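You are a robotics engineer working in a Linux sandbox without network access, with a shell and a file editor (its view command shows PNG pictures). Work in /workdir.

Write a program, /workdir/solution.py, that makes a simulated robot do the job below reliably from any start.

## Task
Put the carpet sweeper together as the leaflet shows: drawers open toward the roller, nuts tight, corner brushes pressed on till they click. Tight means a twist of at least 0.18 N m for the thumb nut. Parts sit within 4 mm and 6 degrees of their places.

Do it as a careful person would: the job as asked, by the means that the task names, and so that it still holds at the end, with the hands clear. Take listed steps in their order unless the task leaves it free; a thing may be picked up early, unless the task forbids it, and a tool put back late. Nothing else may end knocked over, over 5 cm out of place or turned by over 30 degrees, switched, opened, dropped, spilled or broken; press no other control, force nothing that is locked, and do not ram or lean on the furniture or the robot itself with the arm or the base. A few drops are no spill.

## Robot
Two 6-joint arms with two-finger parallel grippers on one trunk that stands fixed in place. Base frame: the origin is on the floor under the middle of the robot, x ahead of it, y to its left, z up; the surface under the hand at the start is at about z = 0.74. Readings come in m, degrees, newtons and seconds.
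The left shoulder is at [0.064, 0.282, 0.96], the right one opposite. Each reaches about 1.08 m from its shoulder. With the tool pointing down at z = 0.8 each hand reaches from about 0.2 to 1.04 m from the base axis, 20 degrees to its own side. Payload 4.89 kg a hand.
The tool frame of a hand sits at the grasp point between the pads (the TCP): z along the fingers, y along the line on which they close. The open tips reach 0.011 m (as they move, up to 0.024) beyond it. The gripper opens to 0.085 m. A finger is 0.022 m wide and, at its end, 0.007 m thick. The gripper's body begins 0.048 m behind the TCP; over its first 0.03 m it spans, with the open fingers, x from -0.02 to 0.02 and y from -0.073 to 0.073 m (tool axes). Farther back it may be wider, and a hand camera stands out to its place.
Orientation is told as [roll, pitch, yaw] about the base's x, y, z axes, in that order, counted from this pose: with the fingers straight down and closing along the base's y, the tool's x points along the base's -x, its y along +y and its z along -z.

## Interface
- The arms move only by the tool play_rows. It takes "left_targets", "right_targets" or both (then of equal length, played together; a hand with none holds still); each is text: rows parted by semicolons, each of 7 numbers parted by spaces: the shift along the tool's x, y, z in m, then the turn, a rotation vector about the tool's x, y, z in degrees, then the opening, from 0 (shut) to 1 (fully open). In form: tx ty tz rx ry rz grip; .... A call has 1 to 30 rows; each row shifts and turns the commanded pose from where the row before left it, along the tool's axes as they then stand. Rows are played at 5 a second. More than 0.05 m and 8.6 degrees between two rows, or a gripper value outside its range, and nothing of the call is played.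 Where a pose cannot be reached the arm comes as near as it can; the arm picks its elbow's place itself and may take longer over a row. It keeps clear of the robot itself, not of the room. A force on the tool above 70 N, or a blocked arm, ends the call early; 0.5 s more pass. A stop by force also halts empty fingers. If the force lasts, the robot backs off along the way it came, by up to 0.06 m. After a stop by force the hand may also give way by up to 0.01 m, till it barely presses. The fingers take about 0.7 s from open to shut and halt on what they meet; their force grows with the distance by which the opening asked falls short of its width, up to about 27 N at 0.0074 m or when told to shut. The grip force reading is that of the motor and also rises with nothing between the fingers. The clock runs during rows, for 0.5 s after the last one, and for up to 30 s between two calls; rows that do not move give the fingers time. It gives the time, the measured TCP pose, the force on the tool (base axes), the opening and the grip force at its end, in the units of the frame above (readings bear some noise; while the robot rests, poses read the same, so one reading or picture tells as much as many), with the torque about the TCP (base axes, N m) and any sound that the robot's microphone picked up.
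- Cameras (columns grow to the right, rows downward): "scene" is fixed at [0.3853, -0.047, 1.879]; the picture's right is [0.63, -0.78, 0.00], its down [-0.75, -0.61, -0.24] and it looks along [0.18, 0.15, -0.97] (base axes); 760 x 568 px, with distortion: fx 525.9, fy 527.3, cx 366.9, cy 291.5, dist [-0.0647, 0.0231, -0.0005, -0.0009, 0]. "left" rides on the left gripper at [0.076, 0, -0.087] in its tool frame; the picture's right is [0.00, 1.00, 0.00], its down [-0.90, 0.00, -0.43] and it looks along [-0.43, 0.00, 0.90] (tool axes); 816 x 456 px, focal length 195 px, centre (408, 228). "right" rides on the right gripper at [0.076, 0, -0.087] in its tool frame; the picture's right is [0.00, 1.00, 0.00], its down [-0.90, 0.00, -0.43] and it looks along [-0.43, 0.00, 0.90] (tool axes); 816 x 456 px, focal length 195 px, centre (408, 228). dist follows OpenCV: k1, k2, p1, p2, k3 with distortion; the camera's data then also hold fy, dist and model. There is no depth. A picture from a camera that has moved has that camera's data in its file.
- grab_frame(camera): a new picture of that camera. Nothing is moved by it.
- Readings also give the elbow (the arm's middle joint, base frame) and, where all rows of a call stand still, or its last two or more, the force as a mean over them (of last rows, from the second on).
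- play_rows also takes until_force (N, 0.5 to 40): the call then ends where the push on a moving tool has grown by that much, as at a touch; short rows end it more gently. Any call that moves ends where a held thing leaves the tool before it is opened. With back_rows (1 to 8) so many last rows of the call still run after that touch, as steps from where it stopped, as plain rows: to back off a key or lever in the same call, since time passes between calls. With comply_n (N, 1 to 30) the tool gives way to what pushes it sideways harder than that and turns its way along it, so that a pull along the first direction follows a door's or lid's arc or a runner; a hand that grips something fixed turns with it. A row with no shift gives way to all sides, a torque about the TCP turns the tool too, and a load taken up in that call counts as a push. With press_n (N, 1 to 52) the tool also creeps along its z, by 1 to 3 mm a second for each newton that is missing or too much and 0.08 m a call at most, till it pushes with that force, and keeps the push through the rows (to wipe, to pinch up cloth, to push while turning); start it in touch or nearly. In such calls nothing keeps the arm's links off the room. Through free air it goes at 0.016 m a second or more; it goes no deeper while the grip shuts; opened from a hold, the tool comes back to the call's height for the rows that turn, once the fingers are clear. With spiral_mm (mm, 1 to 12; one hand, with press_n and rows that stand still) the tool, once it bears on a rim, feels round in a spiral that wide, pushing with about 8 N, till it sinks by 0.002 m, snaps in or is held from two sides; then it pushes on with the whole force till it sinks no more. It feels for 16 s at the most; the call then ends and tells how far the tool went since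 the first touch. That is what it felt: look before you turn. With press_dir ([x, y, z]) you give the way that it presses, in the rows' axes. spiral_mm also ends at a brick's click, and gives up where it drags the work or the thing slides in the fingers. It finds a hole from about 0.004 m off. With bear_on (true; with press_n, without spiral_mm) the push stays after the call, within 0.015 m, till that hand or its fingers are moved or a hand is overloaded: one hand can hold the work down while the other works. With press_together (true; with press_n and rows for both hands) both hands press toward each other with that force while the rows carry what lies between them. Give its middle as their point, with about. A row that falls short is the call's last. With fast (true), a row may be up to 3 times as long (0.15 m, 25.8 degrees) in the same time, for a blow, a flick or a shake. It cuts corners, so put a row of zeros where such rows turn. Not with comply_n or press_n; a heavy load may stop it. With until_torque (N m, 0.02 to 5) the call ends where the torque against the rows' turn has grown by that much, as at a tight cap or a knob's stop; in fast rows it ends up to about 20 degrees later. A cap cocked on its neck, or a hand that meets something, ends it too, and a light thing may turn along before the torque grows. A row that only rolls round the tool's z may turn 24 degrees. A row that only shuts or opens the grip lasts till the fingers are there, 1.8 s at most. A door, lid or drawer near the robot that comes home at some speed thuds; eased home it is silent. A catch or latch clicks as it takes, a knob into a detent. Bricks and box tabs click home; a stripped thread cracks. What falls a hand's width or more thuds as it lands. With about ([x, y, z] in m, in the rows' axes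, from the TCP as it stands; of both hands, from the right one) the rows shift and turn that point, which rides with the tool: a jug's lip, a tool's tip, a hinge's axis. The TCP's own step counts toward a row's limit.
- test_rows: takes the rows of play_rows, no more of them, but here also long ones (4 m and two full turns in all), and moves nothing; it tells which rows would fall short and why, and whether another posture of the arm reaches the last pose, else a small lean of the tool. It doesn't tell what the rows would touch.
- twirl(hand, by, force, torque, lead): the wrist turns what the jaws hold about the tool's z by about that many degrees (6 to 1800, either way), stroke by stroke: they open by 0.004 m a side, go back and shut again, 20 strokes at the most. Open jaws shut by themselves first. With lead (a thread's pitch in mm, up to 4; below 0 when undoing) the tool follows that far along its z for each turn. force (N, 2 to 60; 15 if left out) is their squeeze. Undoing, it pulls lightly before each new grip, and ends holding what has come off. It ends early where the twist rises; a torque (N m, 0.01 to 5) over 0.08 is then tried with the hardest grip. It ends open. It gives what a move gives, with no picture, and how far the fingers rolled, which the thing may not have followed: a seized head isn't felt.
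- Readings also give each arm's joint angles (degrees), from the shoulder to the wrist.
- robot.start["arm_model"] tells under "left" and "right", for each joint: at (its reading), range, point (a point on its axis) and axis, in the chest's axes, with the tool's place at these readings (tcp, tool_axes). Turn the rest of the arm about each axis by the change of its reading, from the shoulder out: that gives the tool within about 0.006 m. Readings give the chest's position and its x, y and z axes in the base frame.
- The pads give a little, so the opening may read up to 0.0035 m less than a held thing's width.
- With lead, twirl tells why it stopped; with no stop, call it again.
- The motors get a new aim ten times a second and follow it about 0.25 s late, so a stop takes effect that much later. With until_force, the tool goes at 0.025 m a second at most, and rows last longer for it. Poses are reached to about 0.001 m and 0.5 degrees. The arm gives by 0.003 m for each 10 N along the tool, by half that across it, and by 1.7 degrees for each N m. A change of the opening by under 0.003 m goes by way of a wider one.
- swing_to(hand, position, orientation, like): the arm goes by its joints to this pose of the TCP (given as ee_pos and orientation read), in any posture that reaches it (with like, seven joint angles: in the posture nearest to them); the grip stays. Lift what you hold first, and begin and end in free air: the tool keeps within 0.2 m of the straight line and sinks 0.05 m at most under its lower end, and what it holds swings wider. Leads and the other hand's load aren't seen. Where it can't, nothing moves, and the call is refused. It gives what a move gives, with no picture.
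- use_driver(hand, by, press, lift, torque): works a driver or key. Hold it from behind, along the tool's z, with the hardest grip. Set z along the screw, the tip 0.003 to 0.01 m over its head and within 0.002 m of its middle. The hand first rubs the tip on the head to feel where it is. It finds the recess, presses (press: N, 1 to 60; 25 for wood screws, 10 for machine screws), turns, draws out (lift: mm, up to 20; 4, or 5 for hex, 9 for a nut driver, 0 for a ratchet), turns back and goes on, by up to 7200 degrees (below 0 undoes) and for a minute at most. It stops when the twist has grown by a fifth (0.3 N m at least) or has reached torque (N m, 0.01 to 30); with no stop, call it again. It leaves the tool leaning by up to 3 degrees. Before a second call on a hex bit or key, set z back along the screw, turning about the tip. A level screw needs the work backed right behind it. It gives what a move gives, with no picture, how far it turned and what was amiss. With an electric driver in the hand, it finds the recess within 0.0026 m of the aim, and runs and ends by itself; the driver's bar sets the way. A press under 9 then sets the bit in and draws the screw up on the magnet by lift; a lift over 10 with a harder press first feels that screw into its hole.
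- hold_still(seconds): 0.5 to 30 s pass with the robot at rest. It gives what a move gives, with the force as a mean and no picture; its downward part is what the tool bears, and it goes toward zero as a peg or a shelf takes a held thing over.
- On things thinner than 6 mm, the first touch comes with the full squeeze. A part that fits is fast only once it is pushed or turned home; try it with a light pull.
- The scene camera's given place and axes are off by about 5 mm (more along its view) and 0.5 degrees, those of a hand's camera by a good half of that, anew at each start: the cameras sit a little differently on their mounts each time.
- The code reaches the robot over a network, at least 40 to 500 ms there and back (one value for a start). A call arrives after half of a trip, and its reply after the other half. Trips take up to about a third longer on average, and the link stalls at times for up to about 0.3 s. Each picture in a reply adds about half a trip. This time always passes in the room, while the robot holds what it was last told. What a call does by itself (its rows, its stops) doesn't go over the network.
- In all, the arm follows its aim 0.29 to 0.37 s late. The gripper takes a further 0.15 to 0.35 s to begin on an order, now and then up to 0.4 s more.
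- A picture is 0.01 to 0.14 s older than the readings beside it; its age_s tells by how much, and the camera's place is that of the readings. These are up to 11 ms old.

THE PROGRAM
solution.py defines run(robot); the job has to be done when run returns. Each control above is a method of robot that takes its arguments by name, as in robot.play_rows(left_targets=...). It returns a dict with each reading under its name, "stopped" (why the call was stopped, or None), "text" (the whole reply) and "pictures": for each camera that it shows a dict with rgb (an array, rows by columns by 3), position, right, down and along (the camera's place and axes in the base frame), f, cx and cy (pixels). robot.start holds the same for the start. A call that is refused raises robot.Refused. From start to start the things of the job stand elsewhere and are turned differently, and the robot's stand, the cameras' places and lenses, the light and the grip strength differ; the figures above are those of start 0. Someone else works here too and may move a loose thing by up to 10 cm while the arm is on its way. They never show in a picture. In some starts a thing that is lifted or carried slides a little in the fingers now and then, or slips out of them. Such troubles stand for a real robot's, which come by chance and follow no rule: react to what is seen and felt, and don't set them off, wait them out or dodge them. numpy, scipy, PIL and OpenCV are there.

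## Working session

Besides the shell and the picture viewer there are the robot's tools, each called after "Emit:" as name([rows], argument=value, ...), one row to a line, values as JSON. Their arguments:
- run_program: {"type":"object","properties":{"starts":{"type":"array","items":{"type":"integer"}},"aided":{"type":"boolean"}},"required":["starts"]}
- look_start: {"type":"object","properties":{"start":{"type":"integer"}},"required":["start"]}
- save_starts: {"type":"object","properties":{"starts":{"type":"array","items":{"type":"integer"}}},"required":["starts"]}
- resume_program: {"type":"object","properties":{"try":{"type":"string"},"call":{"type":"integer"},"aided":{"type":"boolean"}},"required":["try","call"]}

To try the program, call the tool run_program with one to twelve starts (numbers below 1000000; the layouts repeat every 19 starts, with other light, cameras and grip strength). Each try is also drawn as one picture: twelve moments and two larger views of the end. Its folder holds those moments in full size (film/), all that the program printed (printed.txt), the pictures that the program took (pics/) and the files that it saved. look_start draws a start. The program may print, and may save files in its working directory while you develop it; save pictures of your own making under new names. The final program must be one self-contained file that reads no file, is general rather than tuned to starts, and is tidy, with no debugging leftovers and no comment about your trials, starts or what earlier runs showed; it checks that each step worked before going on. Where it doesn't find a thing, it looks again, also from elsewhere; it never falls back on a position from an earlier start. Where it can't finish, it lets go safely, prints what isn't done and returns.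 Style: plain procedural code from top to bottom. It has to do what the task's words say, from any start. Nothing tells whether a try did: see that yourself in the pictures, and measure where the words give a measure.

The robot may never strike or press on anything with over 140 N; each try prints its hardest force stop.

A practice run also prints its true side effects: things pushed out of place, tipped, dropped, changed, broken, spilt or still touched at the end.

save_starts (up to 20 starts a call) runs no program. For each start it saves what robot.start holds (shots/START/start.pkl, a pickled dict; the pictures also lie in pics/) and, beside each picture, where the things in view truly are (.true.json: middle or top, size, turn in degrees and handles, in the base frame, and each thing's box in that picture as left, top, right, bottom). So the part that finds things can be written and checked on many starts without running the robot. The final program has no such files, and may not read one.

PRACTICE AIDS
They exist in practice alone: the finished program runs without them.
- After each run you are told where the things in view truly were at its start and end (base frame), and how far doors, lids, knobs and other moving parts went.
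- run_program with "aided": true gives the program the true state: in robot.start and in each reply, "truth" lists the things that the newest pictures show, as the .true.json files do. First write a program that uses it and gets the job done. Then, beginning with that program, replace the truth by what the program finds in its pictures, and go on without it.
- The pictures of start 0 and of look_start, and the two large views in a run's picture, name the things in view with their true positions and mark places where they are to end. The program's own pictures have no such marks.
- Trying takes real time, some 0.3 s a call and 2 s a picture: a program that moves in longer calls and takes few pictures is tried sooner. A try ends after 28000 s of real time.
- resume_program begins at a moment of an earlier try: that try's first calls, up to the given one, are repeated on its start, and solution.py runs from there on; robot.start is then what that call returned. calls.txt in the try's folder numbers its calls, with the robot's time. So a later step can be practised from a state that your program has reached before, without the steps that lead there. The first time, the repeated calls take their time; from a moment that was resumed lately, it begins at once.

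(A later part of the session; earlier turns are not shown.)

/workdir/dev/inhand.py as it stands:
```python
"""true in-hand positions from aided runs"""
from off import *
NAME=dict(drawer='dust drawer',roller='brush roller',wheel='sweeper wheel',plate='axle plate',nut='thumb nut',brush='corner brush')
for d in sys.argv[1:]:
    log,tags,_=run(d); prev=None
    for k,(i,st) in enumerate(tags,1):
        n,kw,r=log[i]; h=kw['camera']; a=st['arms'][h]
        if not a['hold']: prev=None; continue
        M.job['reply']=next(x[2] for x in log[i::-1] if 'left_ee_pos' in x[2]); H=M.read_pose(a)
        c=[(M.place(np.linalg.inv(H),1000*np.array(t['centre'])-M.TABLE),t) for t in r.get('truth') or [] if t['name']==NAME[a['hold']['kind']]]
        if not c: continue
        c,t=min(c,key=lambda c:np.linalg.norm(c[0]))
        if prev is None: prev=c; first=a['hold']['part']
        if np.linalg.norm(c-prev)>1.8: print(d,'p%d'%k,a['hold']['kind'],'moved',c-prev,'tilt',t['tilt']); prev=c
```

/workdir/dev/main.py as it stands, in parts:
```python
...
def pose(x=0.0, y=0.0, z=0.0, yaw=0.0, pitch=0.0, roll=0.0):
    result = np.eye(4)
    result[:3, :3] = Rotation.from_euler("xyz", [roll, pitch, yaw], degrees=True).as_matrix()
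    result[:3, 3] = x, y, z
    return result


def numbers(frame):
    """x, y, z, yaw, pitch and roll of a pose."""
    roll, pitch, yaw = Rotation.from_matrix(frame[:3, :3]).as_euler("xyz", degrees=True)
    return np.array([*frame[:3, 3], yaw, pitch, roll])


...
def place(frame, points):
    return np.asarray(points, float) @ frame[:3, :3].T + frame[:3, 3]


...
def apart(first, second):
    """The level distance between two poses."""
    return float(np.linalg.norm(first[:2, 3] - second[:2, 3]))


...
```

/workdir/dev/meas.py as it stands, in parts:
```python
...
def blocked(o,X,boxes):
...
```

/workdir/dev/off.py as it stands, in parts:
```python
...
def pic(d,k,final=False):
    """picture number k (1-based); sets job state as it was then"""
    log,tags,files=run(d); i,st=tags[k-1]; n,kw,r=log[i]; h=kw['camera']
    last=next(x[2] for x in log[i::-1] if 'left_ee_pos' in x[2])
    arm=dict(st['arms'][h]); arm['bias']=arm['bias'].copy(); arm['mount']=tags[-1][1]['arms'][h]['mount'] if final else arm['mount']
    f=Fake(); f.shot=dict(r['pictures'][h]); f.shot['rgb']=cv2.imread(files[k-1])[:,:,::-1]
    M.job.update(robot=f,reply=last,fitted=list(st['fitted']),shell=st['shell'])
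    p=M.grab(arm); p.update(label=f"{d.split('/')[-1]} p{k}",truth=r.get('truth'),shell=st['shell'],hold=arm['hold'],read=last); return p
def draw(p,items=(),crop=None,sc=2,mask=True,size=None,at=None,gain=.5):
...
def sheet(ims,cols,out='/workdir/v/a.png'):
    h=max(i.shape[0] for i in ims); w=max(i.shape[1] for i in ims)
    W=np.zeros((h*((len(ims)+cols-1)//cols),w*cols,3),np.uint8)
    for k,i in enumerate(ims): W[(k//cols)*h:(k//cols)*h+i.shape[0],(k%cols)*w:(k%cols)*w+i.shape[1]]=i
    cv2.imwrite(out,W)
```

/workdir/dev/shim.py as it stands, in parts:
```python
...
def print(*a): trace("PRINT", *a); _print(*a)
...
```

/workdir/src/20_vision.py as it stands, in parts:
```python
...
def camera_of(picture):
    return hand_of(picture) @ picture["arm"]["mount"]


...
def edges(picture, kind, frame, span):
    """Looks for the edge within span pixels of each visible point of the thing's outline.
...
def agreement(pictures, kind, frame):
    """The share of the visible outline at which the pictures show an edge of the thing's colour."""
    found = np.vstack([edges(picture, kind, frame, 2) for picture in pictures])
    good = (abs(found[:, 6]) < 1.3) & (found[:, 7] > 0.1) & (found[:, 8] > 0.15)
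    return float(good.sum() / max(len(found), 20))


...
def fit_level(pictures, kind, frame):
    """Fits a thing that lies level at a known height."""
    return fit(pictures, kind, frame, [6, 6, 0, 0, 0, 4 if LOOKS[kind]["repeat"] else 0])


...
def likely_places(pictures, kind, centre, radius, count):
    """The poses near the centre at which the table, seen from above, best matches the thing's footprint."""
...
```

Emit:
run_program(starts=[0,2,3,4,5,7,9,10,13,18], aided=true)

```text
start 0: the program ran to its end; ended at 1258 s after 478 calls; force stops 0; side effects: none; picture: runs/015_start0/film.png
truly, at the start (base frame, m): sweeper shell middle [0.462, 0.027, 0.768], turned 3.0 degrees; brush roller middle [0.469, 0.33, 0.765], turned 24.0 degrees; sweeper wheel middle [0.82, 0.437, 0.774], turned 170.0 degrees; sweeper wheel middle [0.811, 0.386, 0.774], turned 170.0 degrees; sweeper wheel middle [0.802, 0.335, 0.774], turned 170.0 degrees; sweeper wheel middle [0.794, 0.284, 0.774], turned 170.0 degrees; dust drawer middle [0.605, 0.348, 0.764], turned -95.0 degrees; axle plate middle [0.663, -0.305, 0.753], turned 8.0 degrees; dust drawer middle [0.69, 0.339, 0.764], turned -85.0 degrees; axle plate middle [0.752, -0.292, 0.753], turned 8.0 degrees; thumb nut middle [0.58, -0.279, 0.746], turned 26.0 degrees; corner brush middle [0.407, -0.22, 0.751], turned 135.0 degrees; thumb nut middle [0.752, -0.029, 0.746], turned 139.0 degrees; corner brush middle [0.443, -0.345, 0.751], turned 31.0 degrees; plate rest middle [0.707, -0.299, 0.745], turned -82.0 degrees; wheel cradle middle [0.806, 0.361, 0.759], turned -100.0 degrees
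truly, at the end (base frame, m): sweeper shell middle [0.46, 0.028, 0.768], turned 3.0 degrees; brush roller middle [0.458, 0.017, 0.774], turned -87.0 degrees; sweeper wheel middle [0.571, -0.037, 0.774], turned 93.0 degrees; sweeper wheel middle [0.35, 0.07, 0.774], turned 93.0 degrees; sweeper wheel middle [0.357, -0.049, 0.774], turned 94.0 degrees; sweeper wheel middle [0.564, 0.083, 0.774], turned 93.0 degrees; dust drawer middle [0.464, -0.045, 0.767], turned -177.0 degrees; axle plate middle [0.353, 0.01, 0.782], turned -177.0 degrees; dust drawer middle [0.457, 0.079, 0.767], turned 3.0 degrees; axle plate middle [0.566, 0.024, 0.782], turned -177.0 degrees; thumb nut middle [0.353, 0.011, 0.792], turned -108.0 degrees; corner brush middle [0.581, -0.088, 0.79], turned 94.0 degrees; thumb nut middle [0.567, 0.023, 0.792], turned 45.0 degrees; corner brush middle [0.352, -0.101, 0.79], turned 138.0 degrees; blue plug middle [0.52, -0.467, 0.746], turned 0.0 degrees; white plug middle [0.567, -0.439, 0.745], turned 0.0 degrees
Trying again: the plate slipped out of the fingers.
The sweeper is put together.

start 2: the program ran to its end; ended at 107 s after 86 calls; force stops 0; side effects: none; picture: runs/015_start2/film.png
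truly, at the start (base frame, m): sweeper shell middle [0.656, -0.02, 0.768], turned -89.0 degrees; brush roller middle [0.5, 0.252, 0.765], turned -19.0 degrees; sweeper wheel middle [0.793, 0.371, 0.774], turned 177.0 degrees; sweeper wheel middle [0.79, 0.319, 0.774], turned 177.0 degrees; sweeper wheel middle [0.788, 0.267, 0.774], turned 177.0 degrees; sweeper wheel middle [0.785, 0.215, 0.774], turned 177.0 degrees; dust drawer middle [0.615, 0.264, 0.764], turned 81.0 degrees; axle plate middle [0.7, -0.295, 0.753], turned 0.0 degrees; dust drawer middle [0.703, 0.267, 0.764], turned -90.0 degrees; axle plate middle [0.79, -0.295, 0.753], turned 0.0 degrees; thumb nut middle [0.491, -0.34, 0.746], turned -80.0 degrees; corner brush middle [0.436, -0.163, 0.751], turned 106.0 degrees; thumb nut middle [0.627, -0.238, 0.746], turned -161.0 degrees; corner brush middle [0.589, -0.32, 0.751], turned 0.0 degrees; plate rest middle [0.745, -0.295, 0.745], turned -90.0 degrees; white plug middle [0.567, -0.489, 0.745], turned 0.0 degrees
truly, at the end (base frame, m): sweeper shell middle [0.656, -0.02, 0.768], turned -89.0 degrees; brush roller middle [0.5, 0.252, 0.765], turned -19.0 degrees; sweeper wheel middle [0.793, 0.371, 0.774], turned 177.0 degrees; sweeper wheel middle [0.79, 0.319, 0.774], turned 177.0 degrees; sweeper wheel middle [0.788, 0.267, 0.774], turned 177.0 degrees; sweeper wheel middle [0.785, 0.215, 0.774], turned 177.0 degrees; dust drawer middle [0.615, 0.264, 0.764], turned 81.0 degrees; axle plate middle [0.7, -0.295, 0.753], turned 0.0 degrees; dust drawer middle [0.703, 0.267, 0.764], turned -90.0 degrees; axle plate middle [0.79, -0.295, 0.753], turned 0.0 degrees; thumb nut middle [0.491, -0.34, 0.746], turned -80.0 degrees; corner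 brush middle [0.436, -0.163, 0.751], turned 106.0 degrees; thumb nut middle [0.627, -0.238, 0.746], turned -161.0 degrees; corner brush middle [0.589, -0.32, 0.751], turned 0.0 degrees; blue plug middle [0.52, -0.517, 0.746], turned 0.0 degrees; white plug middle [0.567, -0.489, 0.745], turned 0.0 degrees
Stopped: the shell is nowhere to be seen.
Not fitted: 2 x drawer, 1 x roller, 4 x wheel, 2 x plate, 2 x nut, 2 x brush

start 3: the program ran to its end; ended at 1154 s after 515 calls; force stops 0; side effects: none; picture: runs/015_start3/film.png
truly, at the start (base frame, m): sweeper shell middle [0.648, -0.008, 0.768], turned -89.0 degrees; brush roller middle [0.492, 0.276, 0.765], turned 2.0 degrees; sweeper wheel middle [0.787, 0.352, 0.774], turned -178.0 degrees; sweeper wheel middle [0.789, 0.3, 0.774], turned -178.0 degrees; sweeper wheel middle [0.791, 0.249, 0.774], turned -178.0 degrees; sweeper wheel middle [0.793, 0.197, 0.774], turned -178.0 degrees; dust drawer middle [0.584, 0.248, 0.764], turned -97.0 degrees; axle plate middle [0.665, -0.289, 0.753], turned -11.0 degrees; dust drawer middle [0.705, 0.289, 0.764], turned -92.0 degrees; axle plate middle [0.753, -0.307, 0.753], turned -11.0 degrees; thumb nut middle [0.578, -0.314, 0.746], turned 105.0 degrees; corner brush middle [0.485, -0.249, 0.751], turned -49.0 degrees; thumb nut middle [0.417, -0.171, 0.746], turned 131.0 degrees; corner brush middle [0.377, -0.314, 0.751], turned 38.0 degrees; plate rest middle [0.709, -0.298, 0.745], turned -101.0 degrees; white plug middle [0.567, -0.489, 0.745], turned 0.0 degrees
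truly, at the end (base frame, m): sweeper shell middle [0.647, -0.008, 0.768], turned -89.0 degrees; brush roller middle [0.636, -0.009, 0.774], turned 1.0 degrees; sweeper wheel middle [0.696, 0.101, 0.774], turned -179.0 degrees; sweeper wheel middle [0.578, -0.116, 0.774], turned -179.0 degrees; sweeper wheel middle [0.698, -0.113, 0.774], turned -179.0 degrees; sweeper wheel middle [0.576, 0.098, 0.774], turned -179.0 degrees; dust drawer middle [0.697, -0.008, 0.767], turned -89.0 degrees; axle plate middle [0.638, -0.114, 0.782], turned -90.0 degrees; dust drawer middle [0.576, -0.008, 0.767], turned 91.0 degrees; axle plate middle [0.637, 0.1, 0.782], turned -90.0 degrees; thumb nut middle [0.638, -0.115, 0.792], turned 107.0 degrees; corner brush middle [0.524, 0.106, 0.791], turned -33.0 degrees; thumb nut middle [0.636, 0.099, 0.792], turned 123.0 degrees; corner brush middle [0.526, -0.124, 0.79], turned 39.0 degrees; blue plug middle [0.52, -0.517, 0.746], turned 0.0 degrees; white plug middle [0.567, -0.489, 0.745], turned 0.0 degrees
The sweeper is put together.

start 4: the program ran to its end; ended at 1305 s after 522 calls; force stops 0; side effects: none; picture: runs/015_start4/film.png
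truly, at the start (base frame, m): sweeper shell middle [0.658, 0.065, 0.768], turned -91.0 degrees; brush roller middle [0.411, 0.255, 0.765], turned 14.0 degrees; sweeper wheel middle [0.784, 0.473, 0.774], turned -176.0 degrees; sweeper wheel middle [0.787, 0.421, 0.774], turned -176.0 degrees; sweeper wheel middle [0.791, 0.369, 0.774], turned -176.0 degrees; sweeper wheel middle [0.795, 0.317, 0.774], turned -176.0 degrees; dust drawer middle [0.554, 0.386, 0.764], turned -94.0 degrees; axle plate middle [0.614, -0.201, 0.753], turned -4.0 degrees; dust drawer middle [0.657, 0.362, 0.764], turned -87.0 degrees; axle plate middle [0.704, -0.207, 0.753], turned -4.0 degrees; thumb nut middle [0.495, -0.133, 0.746], turned 90.0 degrees; corner brush middle [0.433, 0.049, 0.751], turned -131.0 degrees; thumb nut middle [0.439, -0.112, 0.746], turned 175.0 degrees; corner brush middle [0.477, -0.241, 0.751], turned -158.0 degrees; plate rest middle [0.659, -0.204, 0.745], turned -94.0 degrees; wheel cradle middle [0.788, 0.395, 0.759], turned -86.0 degrees
truly, at the end (base frame, m): sweeper shell middle [0.657, 0.067, 0.768], turned -91.0 degrees; brush roller middle [0.647, 0.067, 0.774], turned 179.0 degrees; sweeper wheel middle [0.708, 0.174, 0.774], turned 179.0 degrees; sweeper wheel middle [0.589, 0.175, 0.774], turned 179.0 degrees; sweeper wheel middle [0.705, -0.041, 0.774], turned 179.0 degrees; sweeper wheel middle [0.585, -0.039, 0.774], turned -180.0 degrees; dust drawer middle [0.707, 0.067, 0.767], turned -91.0 degrees; axle plate middle [0.646, -0.039, 0.782], turned -91.0 degrees; dust drawer middle [0.586, 0.068, 0.767], turned 89.0 degrees; axle plate middle [0.648, 0.174, 0.782], turned -91.0 degrees; thumb nut middle [0.645, -0.04, 0.792],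 turned 72.0 degrees; corner brush middle [0.533, -0.046, 0.79], turned -177.0 degrees; thumb nut middle [0.648, 0.174, 0.792], turned 179.0 degrees; corner brush middle [0.536, 0.184, 0.79], turned -107.0 degrees; blue plug middle [0.52, -0.417, 0.746], turned 0.0 degrees; white plug middle [0.567, -0.389, 0.745], turned 0.0 degrees
The sweeper is put together.

start 5: the program ran to its end; ended at 1111 s after 461 calls; force stops 0; side effects: none; picture: runs/015_start5/film.png
truly, at the start (base frame, m): sweeper shell middle [0.751, -0.133, 0.768], turned -90.0 degrees; brush roller middle [0.533, 0.14, 0.765], turned 24.0 degrees; sweeper wheel middle [0.896, 0.238, 0.774], turned -180.0 degrees; sweeper wheel middle [0.896, 0.186, 0.774], turned -180.0 degrees; sweeper wheel middle [0.896, 0.134, 0.774], turned -180.0 degrees; sweeper wheel middle [0.896, 0.082, 0.774], turned -180.0 degrees; dust drawer middle [0.701, 0.163, 0.764], turned -64.0 degrees; axle plate middle [0.783, -0.396, 0.753], turned 0.0 degrees; dust drawer middle [0.813, 0.165, 0.764], turned -90.0 degrees; axle plate middle [0.873, -0.396, 0.753], turned 0.0 degrees; thumb nut middle [0.548, -0.533, 0.746], turned -165.0 degrees; corner brush middle [0.658, -0.476, 0.751], turned -36.0 degrees; thumb nut middle [0.699, -0.345, 0.746], turned -47.0 degrees; corner brush middle [0.556, -0.154, 0.751], turned 40.0 degrees; wheel cradle middle [0.895, 0.16, 0.759], turned -90.0 degrees; blue plug middle [0.62, -0.617, 0.746], turned 0.0 degrees
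truly, at the end (base frame, m): sweeper shell middle [0.751, -0.134, 0.768], turned -91.0 degrees; brush roller middle [0.741, -0.132, 0.774], turned 179.0 degrees; sweeper wheel middle [0.68, -0.24, 0.774], turned 179.0 degrees; sweeper wheel middle [0.682, -0.026, 0.774], turned 179.0 degrees; sweeper wheel middle [0.802, -0.026, 0.774], turned 179.0 degrees; sweeper wheel middle [0.8, -0.24, 0.774], turned 179.0 degrees; dust drawer middle [0.803, -0.133, 0.767], turned -91.0 degrees; axle plate middle [0.742, -0.026, 0.782], turned 90.0 degrees; dust drawer middle [0.679, -0.132, 0.767], turned 90.0 degrees; axle plate middle [0.74, -0.239, 0.782], turned 89.0 degrees; thumb nut middle [0.74, -0.24, 0.792], turned -134.0 degrees; corner brush middle [0.628, -0.247, 0.791], turned -36.0 degrees; thumb nut middle [0.742, -0.026, 0.792], turned -12.0 degrees; corner brush middle [0.63, -0.017, 0.79], turned -6.0 degrees; blue plug middle [0.62, -0.617, 0.746], turned 0.0 degrees; white plug middle [0.667, -0.589, 0.745], turned 0.0 degrees
The sweeper is put together.

start 7: the program ran to its end; ended at 250 s after 143 calls; force stops 0; side effects: none; picture: runs/015_start7/film.png
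truly, at the start (base frame, m): sweeper shell middle [0.818, -0.014, 0.768], turned -91.0 degrees; brush roller middle [0.567, 0.231, 0.765], turned 29.0 degrees; sweeper wheel middle [0.946, 0.338, 0.774], turned -180.0 degrees; sweeper wheel middle [0.946, 0.286, 0.774], turned -180.0 degrees; sweeper wheel middle [0.946, 0.234, 0.774], turned -180.0 degrees; sweeper wheel middle [0.946, 0.182, 0.774], turned -180.0 degrees; dust drawer middle [0.764, 0.266, 0.764], turned 40.0 degrees; axle plate middle [0.808, -0.318, 0.753], turned -10.0 degrees; dust drawer middle [0.832, 0.438, 0.764], turned -164.0 degrees; axle plate middle [0.896, -0.334, 0.753], turned -10.0 degrees; thumb nut middle [0.707, -0.26, 0.746], turned 98.0 degrees; corner brush middle [0.619, -0.107, 0.751], turned -1.0 degrees; thumb nut middle [0.723, -0.349, 0.746], turned 62.0 degrees; corner brush middle [0.648, -0.257, 0.751], turned -162.0 degrees; plate rest middle [0.852, -0.326, 0.745], turned -100.0 degrees; white plug middle [0.717, -0.489, 0.745], turned 0.0 degrees
truly, at the end (base frame, m): sweeper shell middle [0.818, -0.014, 0.768], turned -91.0 degrees; brush roller middle [0.567, 0.231, 0.765], turned 29.0 degrees; sweeper wheel middle [0.946, 0.338, 0.774], turned -180.0 degrees; sweeper wheel middle [0.946, 0.286, 0.774], turned -180.0 degrees; sweeper wheel middle [0.946, 0.234, 0.774], turned -180.0 degrees; sweeper wheel middle [0.946, 0.182, 0.774], turned -180.0 degrees; dust drawer middle [0.746, -0.014, 0.767], turned 90.0 degrees; axle plate middle [0.808, -0.318, 0.753], turned -10.0 degrees; dust drawer middle [0.832, 0.438, 0.764], turned -164.0 degrees; axle plate middle [0.896, -0.334, 0.753], turned -10.0 degrees; thumb nut middle [0.707, -0.26, 0.746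], turned 98.0 degrees; corner brush middle [0.619, -0.107, 0.751], turned -1.0 degrees; thumb nut middle [0.723, -0.349, 0.746], turned 62.0 degrees; corner brush middle [0.648, -0.257, 0.751], turned -162.0 degrees; blue plug middle [0.67, -0.517, 0.746], turned 0.0 degrees; white plug middle [0.717, -0.489, 0.745], turned 0.0 degrees
Trying again: no hand can take the drawer to its place.
Trying again: no hand can take the drawer to its place.
Trying again: no hand can take the drawer to its place.
Trying again: no hand can take the drawer to its place.
Trying again: no hand can take the drawer to its place.
Stopped: no hand can take the drawer to its place.
Not fitted: 1 x drawer, 1 x roller, 4 x wheel, 2 x plate, 2 x nut, 2 x brush

start 9: the program ran to its end; ended at 903 s after 589 calls; force stops 0; side effects: none; picture: runs/015_start9/film.png
truly, at the start (base frame, m): sweeper shell middle [0.608, 0.034, 0.768], turned -91.0 degrees; brush roller middle [0.494, 0.323, 0.765], turned 23.0 degrees; sweeper wheel middle [0.764, 0.449, 0.774], turned 170.0 degrees; sweeper wheel middle [0.755, 0.397, 0.774], turned 170.0 degrees; sweeper wheel middle [0.747, 0.346, 0.774], turned 170.0 degrees; sweeper wheel middle [0.738, 0.295, 0.774], turned 170.0 degrees; dust drawer middle [0.629, 0.335, 0.764], turned -76.0 degrees; axle plate middle [0.706, -0.281, 0.753], turned -11.0 degrees; dust drawer middle [0.893, 0.442, 0.764], turned 62.0 degrees; axle plate middle [0.795, -0.298, 0.753], turned -11.0 degrees; thumb nut middle [0.605, -0.383, 0.746], turned 88.0 degrees; corner brush middle [0.505, -0.372, 0.751], turned -82.0 degrees; thumb nut middle [0.578, -0.22, 0.746], turned 23.0 degrees; corner brush middle [0.516, -0.246, 0.751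], turned 94.0 degrees; wheel cradle middle [0.75, 0.372, 0.759], turned -100.0 degrees; plate rest middle [0.75, -0.289, 0.745], turned -101.0 degrees
truly, at the end (base frame, m): sweeper shell middle [0.608, 0.034, 0.768], turned -91.0 degrees; brush roller middle [0.597, 0.036, 0.774], turned -1.0 degrees; sweeper wheel middle [0.659, 0.144, 0.776], turned 158.0 degrees; sweeper wheel middle [0.539, 0.144, 0.774], turned 180.0 degrees; sweeper wheel middle [0.657, -0.072, 0.774], turned 179.0 degrees; sweeper wheel middle [0.536, -0.07, 0.774], turned 180.0 degrees; dust drawer middle [0.535, 0.036, 0.767], turned 89.0 degrees; axle plate middle [0.706, -0.281, 0.753], turned -11.0 degrees; dust drawer middle [0.659, 0.034, 0.767], turned -91.0 degrees; axle plate middle [0.795, -0.301, 0.753], turned -11.0 degrees; thumb nut middle [0.605, -0.383, 0.746], turned 88.0 degrees; corner brush middle [0.505, -0.372, 0.751], turned -82.0 degrees; thumb nut middle [0.578, -0.22, 0.746], turned 23.0 degrees; corner brush middle [0.516, -0.246, 0.751], turned 94.0 degrees; blue plug middle [0.52, -0.467, 0.746], turned 0.0 degrees; white plug middle [0.567, -0.439, 0.745], turned 0.0 degrees
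Trying again: the plate doesn't go into its place.
Trying again: the plate doesn't go into its place.
Trying again: the plate doesn't go into its place.
Trying again: the plate doesn't go into its place.
Trying again: the plate doesn't go into its place.
Stopped: the plate doesn't go into its place.
Not fitted: 2 x plate, 2 x nut, 2 x brush

start 10: the program ran to its end; ended at 1058 s after 651 calls; force stops 0; side effects: none; picture: runs/015_start10/film.png
truly, at the start (base frame, m): sweeper shell middle [0.819, -0.131, 0.768], turned -88.0 degrees; brush roller middle [0.717, 0.138, 0.765], turned -7.0 degrees; sweeper wheel middle [0.946, 0.238, 0.774], turned -180.0 degrees; sweeper wheel middle [0.946, 0.186, 0.774], turned -180.0 degrees; sweeper wheel middle [0.946, 0.134, 0.774], turned -180.0 degrees; sweeper wheel middle [0.946, 0.082, 0.774], turned -180.0 degrees; dust drawer middle [0.893, 0.401, 0.764], turned -169.0 degrees; axle plate middle [0.85, -0.395, 0.753], turned 0.0 degrees; dust drawer middle [0.838, 0.181, 0.764], turned -95.0 degrees; axle plate middle [0.94, -0.395, 0.753], turned 0.0 degrees; thumb nut middle [0.778, -0.512, 0.746], turned 102.0 degrees; corner brush middle [0.711, -0.382, 0.751], turned 96.0 degrees; thumb nut middle [0.623, -0.25, 0.746], turned -149.0 degrees; corner brush middle [0.601, -0.057, 0.751], turned -129.0 degrees; white plug middle [0.717, -0.589, 0.745], turned 0.0 degrees; plate rest middle [0.895, -0.395, 0.745], turned -90.0 degrees
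truly, at the end (base frame, m): sweeper shell middle [0.819, -0.131, 0.768], turned -88.0 degrees; brush roller middle [0.809, -0.131, 0.774], turned -178.0 degrees; sweeper wheel middle [0.752, -0.241, 0.774], turned -178.0 degrees; sweeper wheel middle [0.864, -0.019, 0.776], turned 161.0 degrees; sweeper wheel middle [0.744, -0.025, 0.774], turned -178.0 degrees; sweeper wheel middle [0.872, -0.234, 0.774], turned -177.0 degrees; dust drawer middle [0.869, -0.128, 0.767], turned -88.0 degrees; axle plate middle [0.848, -0.395, 0.753], turned 3.0 degrees; dust drawer middle [0.746, -0.133, 0.767], turned 92.0 degrees; axle plate middle [0.94, -0.395, 0.753], turned 0.0 degrees; thumb nut middle [0.778, -0.512, 0.746], turned 102.0 degrees; corner brush middle [0.711, -0.382, 0.751], turned 96.0 degrees; thumb nut middle [0.623, -0.25, 0.746], turned -149.0 degrees; corner brush middle [0.601, -0.057, 0.751], turned -129.0 degrees; blue plug middle [0.67, -0.617, 0.746], turned 0.0 degrees; white plug middle [0.717, -0.589, 0.745], turned 0.0 degrees
Trying again: the drawer doesn't go into its place.
Trying again: the plate doesn't go into its place.
Trying again: the plate doesn't go into its place.
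Trying again: the plate doesn't go into its place.
Trying again: the plate doesn't go into its place.
Trying again: the plate doesn't go into its place.
Stopped: the plate doesn't go into its place.
Not fitted: 2 x plate, 2 x nut, 2 x brush

start 13: the program ran to its end; ended at 1199 s after 541 calls; force stops 0; side effects: none; picture: runs/015_start13/film.png
truly, at the start (base frame, m): sweeper shell middle [0.425, -0.032, 0.768], turned 0.0 degrees; brush roller middle [0.518, 0.266, 0.765], turned -12.0 degrees; sweeper wheel middle [0.835, 0.34, 0.774], turned -168.0 degrees; sweeper wheel middle [0.846, 0.289, 0.774], turned -168.0 degrees; sweeper wheel middle [0.856, 0.238, 0.774], turned -168.0 degrees; sweeper wheel middle [0.867, 0.187, 0.774], turned -168.0 degrees; dust drawer middle [0.618, 0.364, 0.764], turned -98.0 degrees; axle plate middle [0.653, -0.268, 0.753], turned -7.0 degrees; dust drawer middle [0.693, 0.141, 0.764], turned 63.0 degrees; axle plate middle [0.742, -0.28, 0.753], turned -7.0 degrees; thumb nut middle [0.429, -0.318, 0.746], turned 51.0 degrees; corner brush middle [0.484, -0.228, 0.751], turned -173.0 degrees; thumb nut middle [0.786, -0.006, 0.746], turned 31.0 degrees; corner brush middle [0.545, -0.365, 0.751], turned 1.0 degrees; plate rest middle [0.698, -0.274, 0.745], turned -97.0 degrees; sweeper leaflet middle [0.941, -0.073, 0.873], turned -91.0 degrees
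truly, at the end (base frame, m): sweeper shell middle [0.425, -0.032, 0.768], turned 1.0 degrees; brush roller middle [0.424, -0.042, 0.774], turned -89.0 degrees; sweeper wheel middle [0.53, 0.018, 0.774], turned 91.0 degrees; sweeper wheel middle [0.533, -0.101, 0.774], turned 91.0 degrees; sweeper wheel middle [0.317, 0.017, 0.774], turned 90.0 degrees; sweeper wheel middle [0.319, -0.103, 0.774], turned 91.0 degrees; dust drawer middle [0.425, -0.104, 0.767], turned -179.0 degrees; axle plate middle [0.318, -0.044, 0.782], turned 1.0 degrees; dust drawer middle [0.424, 0.019, 0.767], turned 1.0 degrees; axle plate middle [0.531, -0.041, 0.782], turned 1.0 degrees; thumb nut middle [0.317, -0.043, 0.792], turned 108.0 degrees; corner brush middle [0.31, -0.155, 0.79], turned 142.0 degrees; thumb nut middle [0.531, -0.041, 0.792], turned 33.0 degrees; corner brush middle [0.54, -0.153, 0.79], turned 106.0 degrees; blue plug middle [0.52, -0.517, 0.746], turned 0.0 degrees; white plug middle [0.567, -0.489, 0.745], turned 0.0 degrees
Trying again: the nut isn't where it was.
The sweeper is put together.

start 18: the program ran to its end; ended at 1031 s after 477 calls; force stops 0; side effects: none; picture: runs/015_start18/film.png
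truly, at the start (base frame, m): sweeper shell middle [0.518, -0.035, 0.768], turned 81.0 degrees; brush roller middle [0.56, 0.249, 0.765], turned -18.0 degrees; sweeper wheel middle [0.773, 0.401, 0.774], turned 179.0 degrees; sweeper wheel middle [0.772, 0.349, 0.774], turned 179.0 degrees; sweeper wheel middle [0.771, 0.297, 0.774], turned 179.0 degrees; sweeper wheel middle [0.77, 0.245, 0.774], turned 179.0 degrees; dust drawer middle [0.669, 0.276, 0.764], turned -91.0 degrees; axle plate middle [0.75, -0.295, 0.753], turned 0.0 degrees; dust drawer middle [0.77, 0.011, 0.764], turned -126.0 degrees; axle plate middle [0.84, -0.295, 0.753], turned 0.0 degrees; thumb nut middle [0.614, -0.253, 0.746], turned 21.0 degrees; corner brush middle [0.634, -0.355, 0.751], turned -28.0 degrees; thumb nut middle [0.769, -0.148, 0.746], turned -54.0 degrees; corner brush middle [0.519, -0.322, 0.751], turned -99.0 degrees; plate rest middle [0.795, -0.295, 0.745], turned -90.0 degrees; white plug middle [0.617, -0.489, 0.745], turned 0.0 degrees
truly, at the end (base frame, m): sweeper shell middle [0.516, -0.035, 0.768], turned 81.0 degrees; brush roller middle [0.525, -0.038, 0.774], turned -9.0 degrees; sweeper wheel middle [0.6, 0.06, 0.774], turned 171.0 degrees; sweeper wheel middle [0.482, 0.079, 0.774], turned 171.0 degrees; sweeper wheel middle [0.569, -0.151, 0.774], turned 171.0 degrees; sweeper wheel middle [0.45, -0.135, 0.774], turned 171.0 degrees; dust drawer middle [0.464, -0.029, 0.767], turned 81.0 degrees; axle plate middle [0.543, 0.07, 0.782], turned 81.0 degrees; dust drawer middle [0.587, -0.047, 0.767], turned -98.0 degrees; axle plate middle [0.51, -0.142, 0.782], turned 82.0 degrees; thumb nut middle [0.51, -0.143, 0.792], turned 25.0 degrees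; corner brush middle [0.619, -0.167, 0.79], turned -37.0 degrees; thumb nut middle [0.542, 0.069, 0.792], turned -73.0 degrees; corner brush middle [0.653, 0.06, 0.791], turned -111.0 degrees; blue plug middle [0.57, -0.517, 0.746], turned 0.0 degrees; white plug middle [0.617, -0.489, 0.745], turned 0.0 degrees
The sweeper is put together.
```

```bash
cd /workdir
grep -H "lowered wheel\|seated wheel" runs/015_start{9,10}/trace.txt | cut -c10-120; grep -h "lowered wheel" runs/015_start{0,3,4,5,13,18}/trace.txt | awk '{printf "%s ", $5}'; echo; grep -h "seated" runs/015_start*/trace.txt | awk '{a[$4]=a[$4]" "$NF} END{for(k in a) print k, a[k]}'; for k in drawer roller plate nut brush; do echo -n "$k: "; grep -h "lowered $k" runs/015_start{0,3,4,5,13,18}/trace.txt | awk '{printf "%s%s ", $5, ($NF=="True"?"*":"")}'; echo; done; grep -H "slid\|PRINT T" runs/015_start*/trace.txt | grep -v "no hand\|plate doesn" | cut -c10-120; cd dev; python3 inhand.py $(cd ../runs; ls -d 015*)
```

```text
start9/trace.txt:[249 p71] lowered wheel 0.28 [-0.6 0.4 0.3 0.2 -0.2 0.2] False
start9/trace.txt:[254 p72] seated wheel [-0.2 0.4 0.2 0. -0. -0.2] 0.72
start9/trace.txt:[276 p78] lowered wheel 3.50 [ 0.1 0. 3.5 0. -0.1 0.1] False
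start9/trace.txt:[281 p79] seated wheel [0.5 0.3 0.1 0. 0. 0.4] 0.82
start9/trace.txt:[303 p85] lowered wheel 3.55 [ 0.7 0. 3.6 -0. -0.1 0. ] False
start9/trace.txt:[308 p86] seated wheel [ 0.9 0.6 0.2 -0. -0. 0. ] 0.92
start9/trace.txt:[330 p92] lowered wheel 4.74 [-0.7 1.7 4.7 -0. -0.1 0.1] False
start9/trace.txt:[335 p93] seated wheel [ 0.7 0.7 0.1 -0. 0. -0.8] 0.77
start10/trace.txt:[277 p71] lowered wheel 0.39 [-0.7 1. 0.7 -0.1 0. -0.3] False
start10/trace.txt:[282 p72] seated wheel [ 0.5 0.6 0.2 -0. 0. 0.3] 0.51
start10/trace.txt:[304 p78] lowered wheel 8.66 [-0.2 -1.6 8.7 -0.1 -0.2 -0.2] False
start10/trace.txt:[308 p79] lowered wheel 4.96 [0.5 0.8 5. 0.2 0.1 0.3] False
start10/trace.txt:[313 p80] seated wheel [ 0.1 0.8 0.2 -0. -0. 0.2] 0.83
start10/trace.txt:[335 p86] lowered wheel 4.82 [ 0.7 2.2 4.8 0. -0.1 -0.3] False
start10/trace.txt:[340 p87] seated wheel [ 0.5 1.3 0.1 0. -0. -0.5] 0.67
start10/trace.txt:[363 p92] lowered wheel -0.12 [-0.4 1.2 -0.1 -0. -0. -0.1] False
start10/trace.txt:[368 p93] seated wheel [-0. 1.5 0.2 0. -0. 1.1] 0.83
start10/trace.txt:[392 p99] lowered wheel 3.97 [ 2.7 -0.9 3.2 0.1 -0. 0.2] False
start10/trace.txt:[397 p100] seated wheel [ 0.3 -1.7 0.2 0. 0. -0. ] 0.53
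10.28 0.79 3.25 0.24 0.35 0.49 0.36 3.71 0.14 4.75 4.63 3.73 0.19 4.04 3.31 3.34 2.59 0.30 -0.13 4.57 2.96 4.07 3.72 0.10 0.10 
nut  1.00 0.90 0.94 0.93 1.00 1.00 1.00 0.90 0.97 1.00 0.97 1.00
wheel  0.81 0.76 0.84 0.80 0.51 0.83 0.67 0.83 0.53 0.83 0.67 0.56 0.78 0.78 0.68 0.90 0.83 0.74 0.82 0.77 0.83 0.84 0.82 0.90 0.88 0.57 0.77 0.89 0.88 0.72 0.82 0.92 0.77
plate  1.00 0.95 0.98 0.94 1.00 1.00 1.00 1.00 0.99 1.00 0.98 1.00
roller  0.74 0.70 0.73 0.54 0.72 0.85 0.85 0.74
drawer  1.00 1.00 1.00 0.93 1.00 1.00 1.00 0.99 1.00 1.00 1.00 1.00 1.00 1.00 1.00 1.00 1.00
brush  1.00 0.96 1.00 1.00 0.99 1.00 1.00 1.00 0.99 1.00 1.00 0.88
drawer: 6.29 -0.61 -0.76 4.77 0.07 -0.50 -0.62 -0.36 -0.51 -0.30 -0.20 -0.56 -0.35 -0.37 
roller: -0.67 1.03 -0.17 -0.32 0.01 1.05 
plate: -0.30 -0.09 0.84 0.32 0.53 0.15 18.39 0.69 0.45 0.39 1.30 0.32 0.35 
nut: 6.39 6.15 10.98 6.27 6.13 6.06 10.67 10.53 5.72 5.99 6.10 6.13 
brush: -0.21* -0.51* 8.96 1.26 0.24* 9.15 8.15 8.95 -0.25* 9.13 0.23* -0.38* 8.95 1.55 8.61 -0.59* 7.97 8.37 6.97 -1.13* 1.41 7.27 7.87 8.97 7.07 8.97 0.07* 
start0/trace.txt:[178 p50] slid wheel [ 0.2 -0.1 -4.4 -0. 0.9 0. ]
start0/trace.txt:[183 p51] slid wheel [ 0.5 -0.1 -6. 0. 1.9 0. ]
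start0/trace.txt:[291 p78] slid plate [ 0.3 0.3 -2.6 -0. -2.4 0.1]
start0/trace.txt:[314 p83] PRINT Trying again: the plate slipped out of the fingers.
start0/trace.txt:[478 p118] PRINT The sweeper is put together.
start10/trace.txt:[145 p41] slid drawer [ 0.1 -0.1 -4.4 0. -0. 0.2]
start10/trace.txt:[175 p48] PRINT Trying again: the drawer doesn't go into its place.
start10/trace.txt:[179 p49] slid drawer [ 0.1 0.2 -5.2 -0. 0.1 0.1]
start10/trace.txt:[242 p63] slid roller [ 0.1 0.8 -0.5 0. 0. -0.1]
start10/trace.txt:[246 p64] slid roller [0.2 0.2 1.8 0. 0.5 0.1]
start10/trace.txt:[387 p98] slid wheel [-1.2 0.1 -6.1 -0. 1.2 -0. ]
start10/trace.txt:[645 p160] slid plate [ 0.4 0.2 -4.4 0. -3.8 -0.1]
start13/trace.txt:[425 p110] PRINT Trying again: the nut isn't where it was.
start13/trace.txt:[532 p134] slid brush [-0.5 0. -0.1 0.4 4.1 0. ]
start13/trace.txt:[541 p135] PRINT The sweeper is put together.
start18/trace.txt:[154 p42] slid roller [0.7 0.1 1.3 0. 1.3 0. ]
start18/trace.txt:[477 p118] PRINT The sweeper is put together.
start3/trace.txt:[131 p39] slid drawer [-0.3 -1.3 -4.8 0. 0.3 -0.3]
start3/trace.txt:[170 p49] slid drawer [ 0.2 0.4 -6.6 -0. 0.2 0.2]
start3/trace.txt:[203 p57] slid roller [ 0.6 -0. 1. -0. 0.5 -0.1]
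start3/trace.txt:[232 p64] slid wheel [-0. 0.1 -2.8 0. 1.6 0. ]
start3/trace.txt:[515 p129] PRINT The sweeper is put together.
start4/trace.txt:[251 p70] slid wheel [ 0.1 0. -5.9 -0. 1.7 0. ]
start4/trace.txt:[522 p131] PRINT The sweeper is put together.
start5/trace.txt:[461 p115] PRINT The sweeper is put together.
015_start0 p50 wheel moved [-0.22  0.75 -5.2 ] tilt 90
015_start0 p51 wheel moved [ 0.65 -0.74 -6.43] tilt 90
015_start0 p78 plate moved [ 0.69  0.12 -2.13] tilt 2
015_start10 p43 drawer moved [ 0.27  0.52 -5.3 ] tilt 0
015_start10 p78 wheel moved [ 0.02  0.15 -4.91] tilt 90
015_start10 p98 wheel moved [-1.64 -0.37 -5.7 ] tilt 90
015_start10 p160 plate moved [ 0.98 -0.5  -4.1 ] tilt 4
015_start3 p49 drawer moved [ 0.19  0.04 -6.91] tilt 1
015_start3 p64 wheel moved [ 0.03  0.81 -2.6 ] tilt 90
015_start4 p70 wheel moved [-0.11 -0.31 -5.8 ] tilt 90
```

```bash
cd /workdir/dev; cat > t.py <<'E'
from off import *
P=[pic('015_start2',k) for k in range(1,9)]
for r in M.likely_places(P,'shell',np.array([650,0]),450,4):
    views=[p for p in P if len(M.edges(p,'shell',r,2))>=20]
    views=sorted(views,key=lambda p:M.apart(M.camera_of(p),r))[:2]
    F=M.fit_level(views,'shell',r)
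    print(M.numbers(r)[:4],M.numbers(F)[:4],[round(M.agreement([v],'shell',F),2) for v in views],[v['label'] for v in views])
S=M.pose(645.5,-20,0,-89)
sheet([draw(P[k],[('shell',S)],sc=1.5,size=(400,300)) for k in (2,3,6,7)],2)
E
python3 t.py
```

```text
[647. -18.   0. -88.] [647.73 -17.4   -0.   -88.63] [0.61, 0.64] ['015_start2 p7', '015_start2 p3']
[614. -21.   0.  92.] [614.03 -17.46  -0.    90.57] [0.55, 0.15] ['015_start2 p7', '015_start2 p3']
[614. -60.   0. 180.] [ 611.15  -57.76   -0.   -179.3 ] [0.75, 0.32] ['015_start2 p7', '015_start2 p8']
[611.  21.   0.   0.] [610.25  22.07   0.     0.71] [0.05, 0.96] ['015_start2 p3', '015_start2 p7']
```

View /workdir/v/a.png

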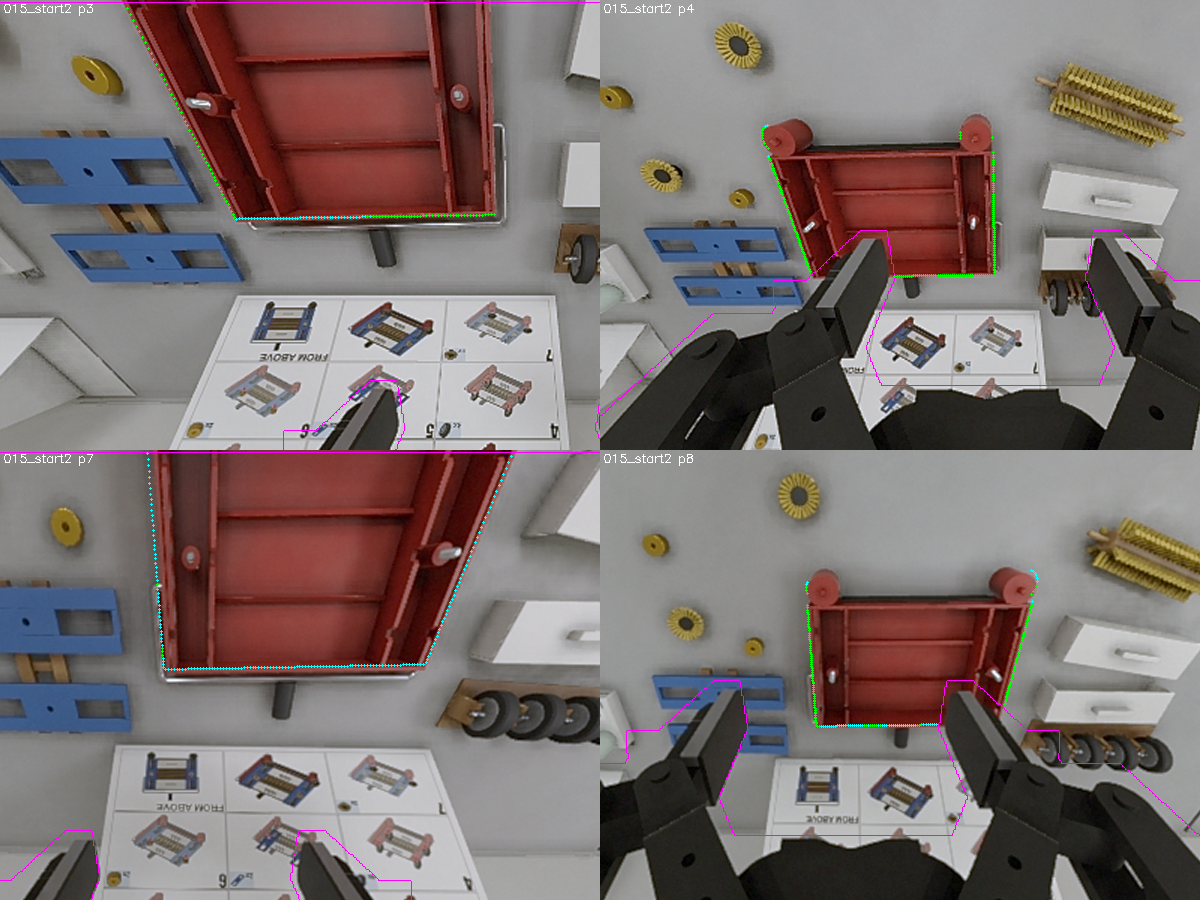

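```bash
cd /workdir; for s in 0 3 4 5 13 18; do echo "start $s"; grep -h "lowered brush\|seated brush\|held.*\|width" runs/015_start$s/trace.txt | awk '/width/{w=$4} /held/{h=$0} /brush/{if(h){print "  w",w,h; h=""}; print "  ",$0}' | sed 's/\[[0-9]* p[0-9]*\]//; s/lowered brush//' | cut -c1-75 | paste -sd'|' | sed 's/  */ /g; s/ False//g' ; done; cd dev; cat > t.py <<'E'
from off import *
ims=[]
for d,ks in (('015_start9',(92,93,96,97)),('015_start10',(99,100,103,104))):
  for k in ks:
    p=pic(d,k)
    T=[t for t in p['truth'] if t['name']=='sweeper wheel']
    print(d,k,[(M.place(np.linalg.inv(p['shell']),1000*np.array(t['centre'])-M.TABLE).round().tolist(),t['yaw']) for t in T])
    s=(-107,60,34) if d=='015_start9' else (-107,60,34)
    ims.append(draw(p,[],sc=2,size=(160,160),at=M.place(p['shell'],s)))
sheet(ims,4)
E
python3 t.py
```

```text
start 0
 w 45.60 held [-1.1 0. -1.6 -0. -0.1 -0. ] 0.17 0.10 [-0.4 -0.1 2. -0.4 -| -0.21 [-1. 0.7 -0.2 0.4 0. -0.2] True| seated brush [ 0.9 -0.1 -0.1 -0. -0. 0. ] 1.00| w 43.90 held [-0.6 0. 1. 0.1 -0. 0. ] 0.10 -0.13 [-0.4 0. 2. -0.2 -1.8 -| -0.51 [-1.3 -1. -0.5 0.1 -0. -0.1] True| seated brush [-0.2 -1.5 0. 0. -0. 0. ] 0.96
start 3
 w 45.50 held [-0.2 0. -0.9 0.1 0. -0. ] 0.04 -0.07 [-0.8 -0.1 2.2 -0.3 -| 8.96 [ 0.5 -0. 9. 0.1 0.2 -0. ]| 1.26 [ 0. -0.3 1.3 -0.1 -0.3 -0. ]| seated brush [-0.2 -0.8 0.1 0. -0. 0. ] 1.00| w 44.70 held [-0.2 0. -1.2 0.2 -0.1 0. ] -0.11 0.03 [-0.4 0. 1.6 0.4 -1.| 0.24 [-0.3 -0.4 0.2 -0.2 0. 0.2] True| seated brush [-0.2 -0.3 -0.1 0. -0. 0. ] 1.00
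start 4
 w 45.20 held [ 0.4 0. -2.4 -0.1 0.6 0. ] -0.09 0.35 [-0.8 -0. 2.3 -0. -1| 9.15 [ 0.9 0.3 9.2 0.1 -0.1 0.2]| 8.15 [-0.6 0.3 8.2 0.2 -0. -0.3]| 8.95 [-0.4 -0.7 9. -0.4 0.4 0.2]| -0.25 [-0.7 0.4 -0.2 0.3 -0. 0.2] True| seated brush [-0.3 -0.5 0. 0. -0. 0. ] 0.99| w 45.10 held [ 0.9 0. -0.2 0.3 0.1 -0. ] -0.18 0.01 [ 0. 0. 1.1 0.6 -2.2| 9.13 [ 1.9 0.9 9.1 -0. 0. 0.2]| 0.23 [-1.2 -0.3 0.2 -0.1 0. -0.3] True| seated brush [-0.6 0. -0. 0. -0. -0. ] 1.00
start 5
 w 45.30 held [ 0.2 0. -0.9 0.3 0.1 -0. ] 0.30 -0.17 [-0.7 0. 2.2 0.2 -2.| -0.38 [-0.7 -0.6 -0.4 -0.1 0. 0. ] True| seated brush [-0.8 -0.6 0. 0. -0. -0. ] 1.00| w 45.10 held [-0.8 0. -0.9 -0. -0. -0. ] -0.38 -0.03 [-0.6 -0. 2. 0.6 -2| 8.95 [ 0.3 0. 8.9 -0.1 -0.3 -0.1]| 1.55 [-0.7 0.3 1.6 0.1 0.4 -0.1]| seated brush [ 0.3 -0.4 0.3 -0. 0. 0. ] 0.88
start 13
 w 44.70 held [-1.8 0. 0.6 -0. 0.1 0. ] -0.19 0.20 [-0.5 0. 2.2 0.3 -1.7 | 8.61 [ 1.4 -0.2 8.6 -0. -0.3 -0.1]| -0.59 [-1.9 0.2 -0.6 0.1 0.4 0. ] True| seated brush [ 0.8 -0.6 -0.1 -0. -0. 0. ] 1.00| w 44.00 held [-1.1 0. -0.3 0.2 -0. 0. ] 0.63 0.03 [-0.7 0. 2. -1.5 -1.1 | 7.97 [-1.1 -0.1 8. 0.1 -0. -0.1]| 8.37 [ 0.4 -0. 8.4 -0. -0. -0.1]| 6.97 [-0.6 -0.6 7. -0. -0. 0.4]| -1.13 [-0.2 0.1 -1.1 0. 0. -0.2] True| seated brush [ 0.7 1. -0. -0. 0. 0. ] 1.00
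start 18
 w 44.80 held [-1. 0. -0.1 0.1 0. -0. ] -0.12 -0.26 [-0.5 -0. 1.5 0.1 -1.| 1.41 [ 0.2 -0.6 1.4 0.1 -0.2 -0.2]| seated brush [ 1.4 1. 0. -0. 0. 0. ] 0.99| w 45.00 held [-0.3 0. 1.7 0.2 -0.1 0. ] 0.06 0.10 [-0.6 -0. 1.7 -0.2 -1.| 7.27 [-1.2 0. 7.3 0. -0.2 0.2]| 7.87 [-0.1 -0.8 7.9 -0.1 0.2 -0.3]| 8.97 [ 0.1 0.7 9. 0.1 -0.2 0.3]| 7.07 [ 0.1 -0.3 7.1 -0.2 0.2 -0.2]| 8.97 [0. 0.8 9. 0.3 0. 0.2]| 0.07 [-1.3 0.1 0.1 0.2 -0.1 0.2] True| seated brush [ 1.2 0.6 -0. -0. -0. 0. ] 1.00
015_start9 92 [([-109.0, 61.0, 51.0], 179.0), ([-108.0, -60.0, 34.0], 180.0), ([107.0, 61.0, 34.0], 179.0), ([106.0, -60.0, 34.0], 180.0)]
015_start9 93 [([-109.0, 60.0, 36.0], 161.0), ([-108.0, -60.0, 34.0], 180.0), ([107.0, 61.0, 34.0], 179.0), ([106.0, -60.0, 34.0], 180.0)]
015_start9 96 [([-109.0, 60.0, 36.0], 161.0), ([-107.0, -60.0, 34.0], 180.0), ([107.0, 61.0, 34.0], 179.0), ([107.0, -60.0, 34.0], 180.0)]
015_start9 97 [([-109.0, 60.0, 36.0], 161.0), ([-107.0, -60.0, 34.0], 180.0), ([107.0, 61.0, 34.0], 179.0), ([107.0, -60.0, 34.0], 180.0)]
015_start10 99 [([108.0, -59.0, 49.0], -179.0), ([-109.0, 61.0, 36.0], 161.0), ([-108.0, -60.0, 34.0], -178.0), ([106.0, 60.0, 34.0], -178.0)]
015_start10 100 [([108.0, -60.0, 34.0], -178.0), ([-109.0, 61.0, 36.0], 161.0), ([-108.0, -60.0, 34.0], -178.0), ([106.0, 60.0, 34.0], -178.0)]
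015_start10 103 [([108.0, -60.0, 34.0], -178.0), ([-109.0, 61.0, 36.0], 161.0), ([-108.0, -60.0, 34.0], -178.0), ([106.0, 61.0, 34.0], -178.0)]
015_start10 104 [([108.0, -60.0, 34.0], -178.0), ([-109.0, 61.0, 36.0], 161.0), ([-108.0, -60.0, 34.0], -178.0), ([106.0, 61.0, 34.0], -178.0)]
```

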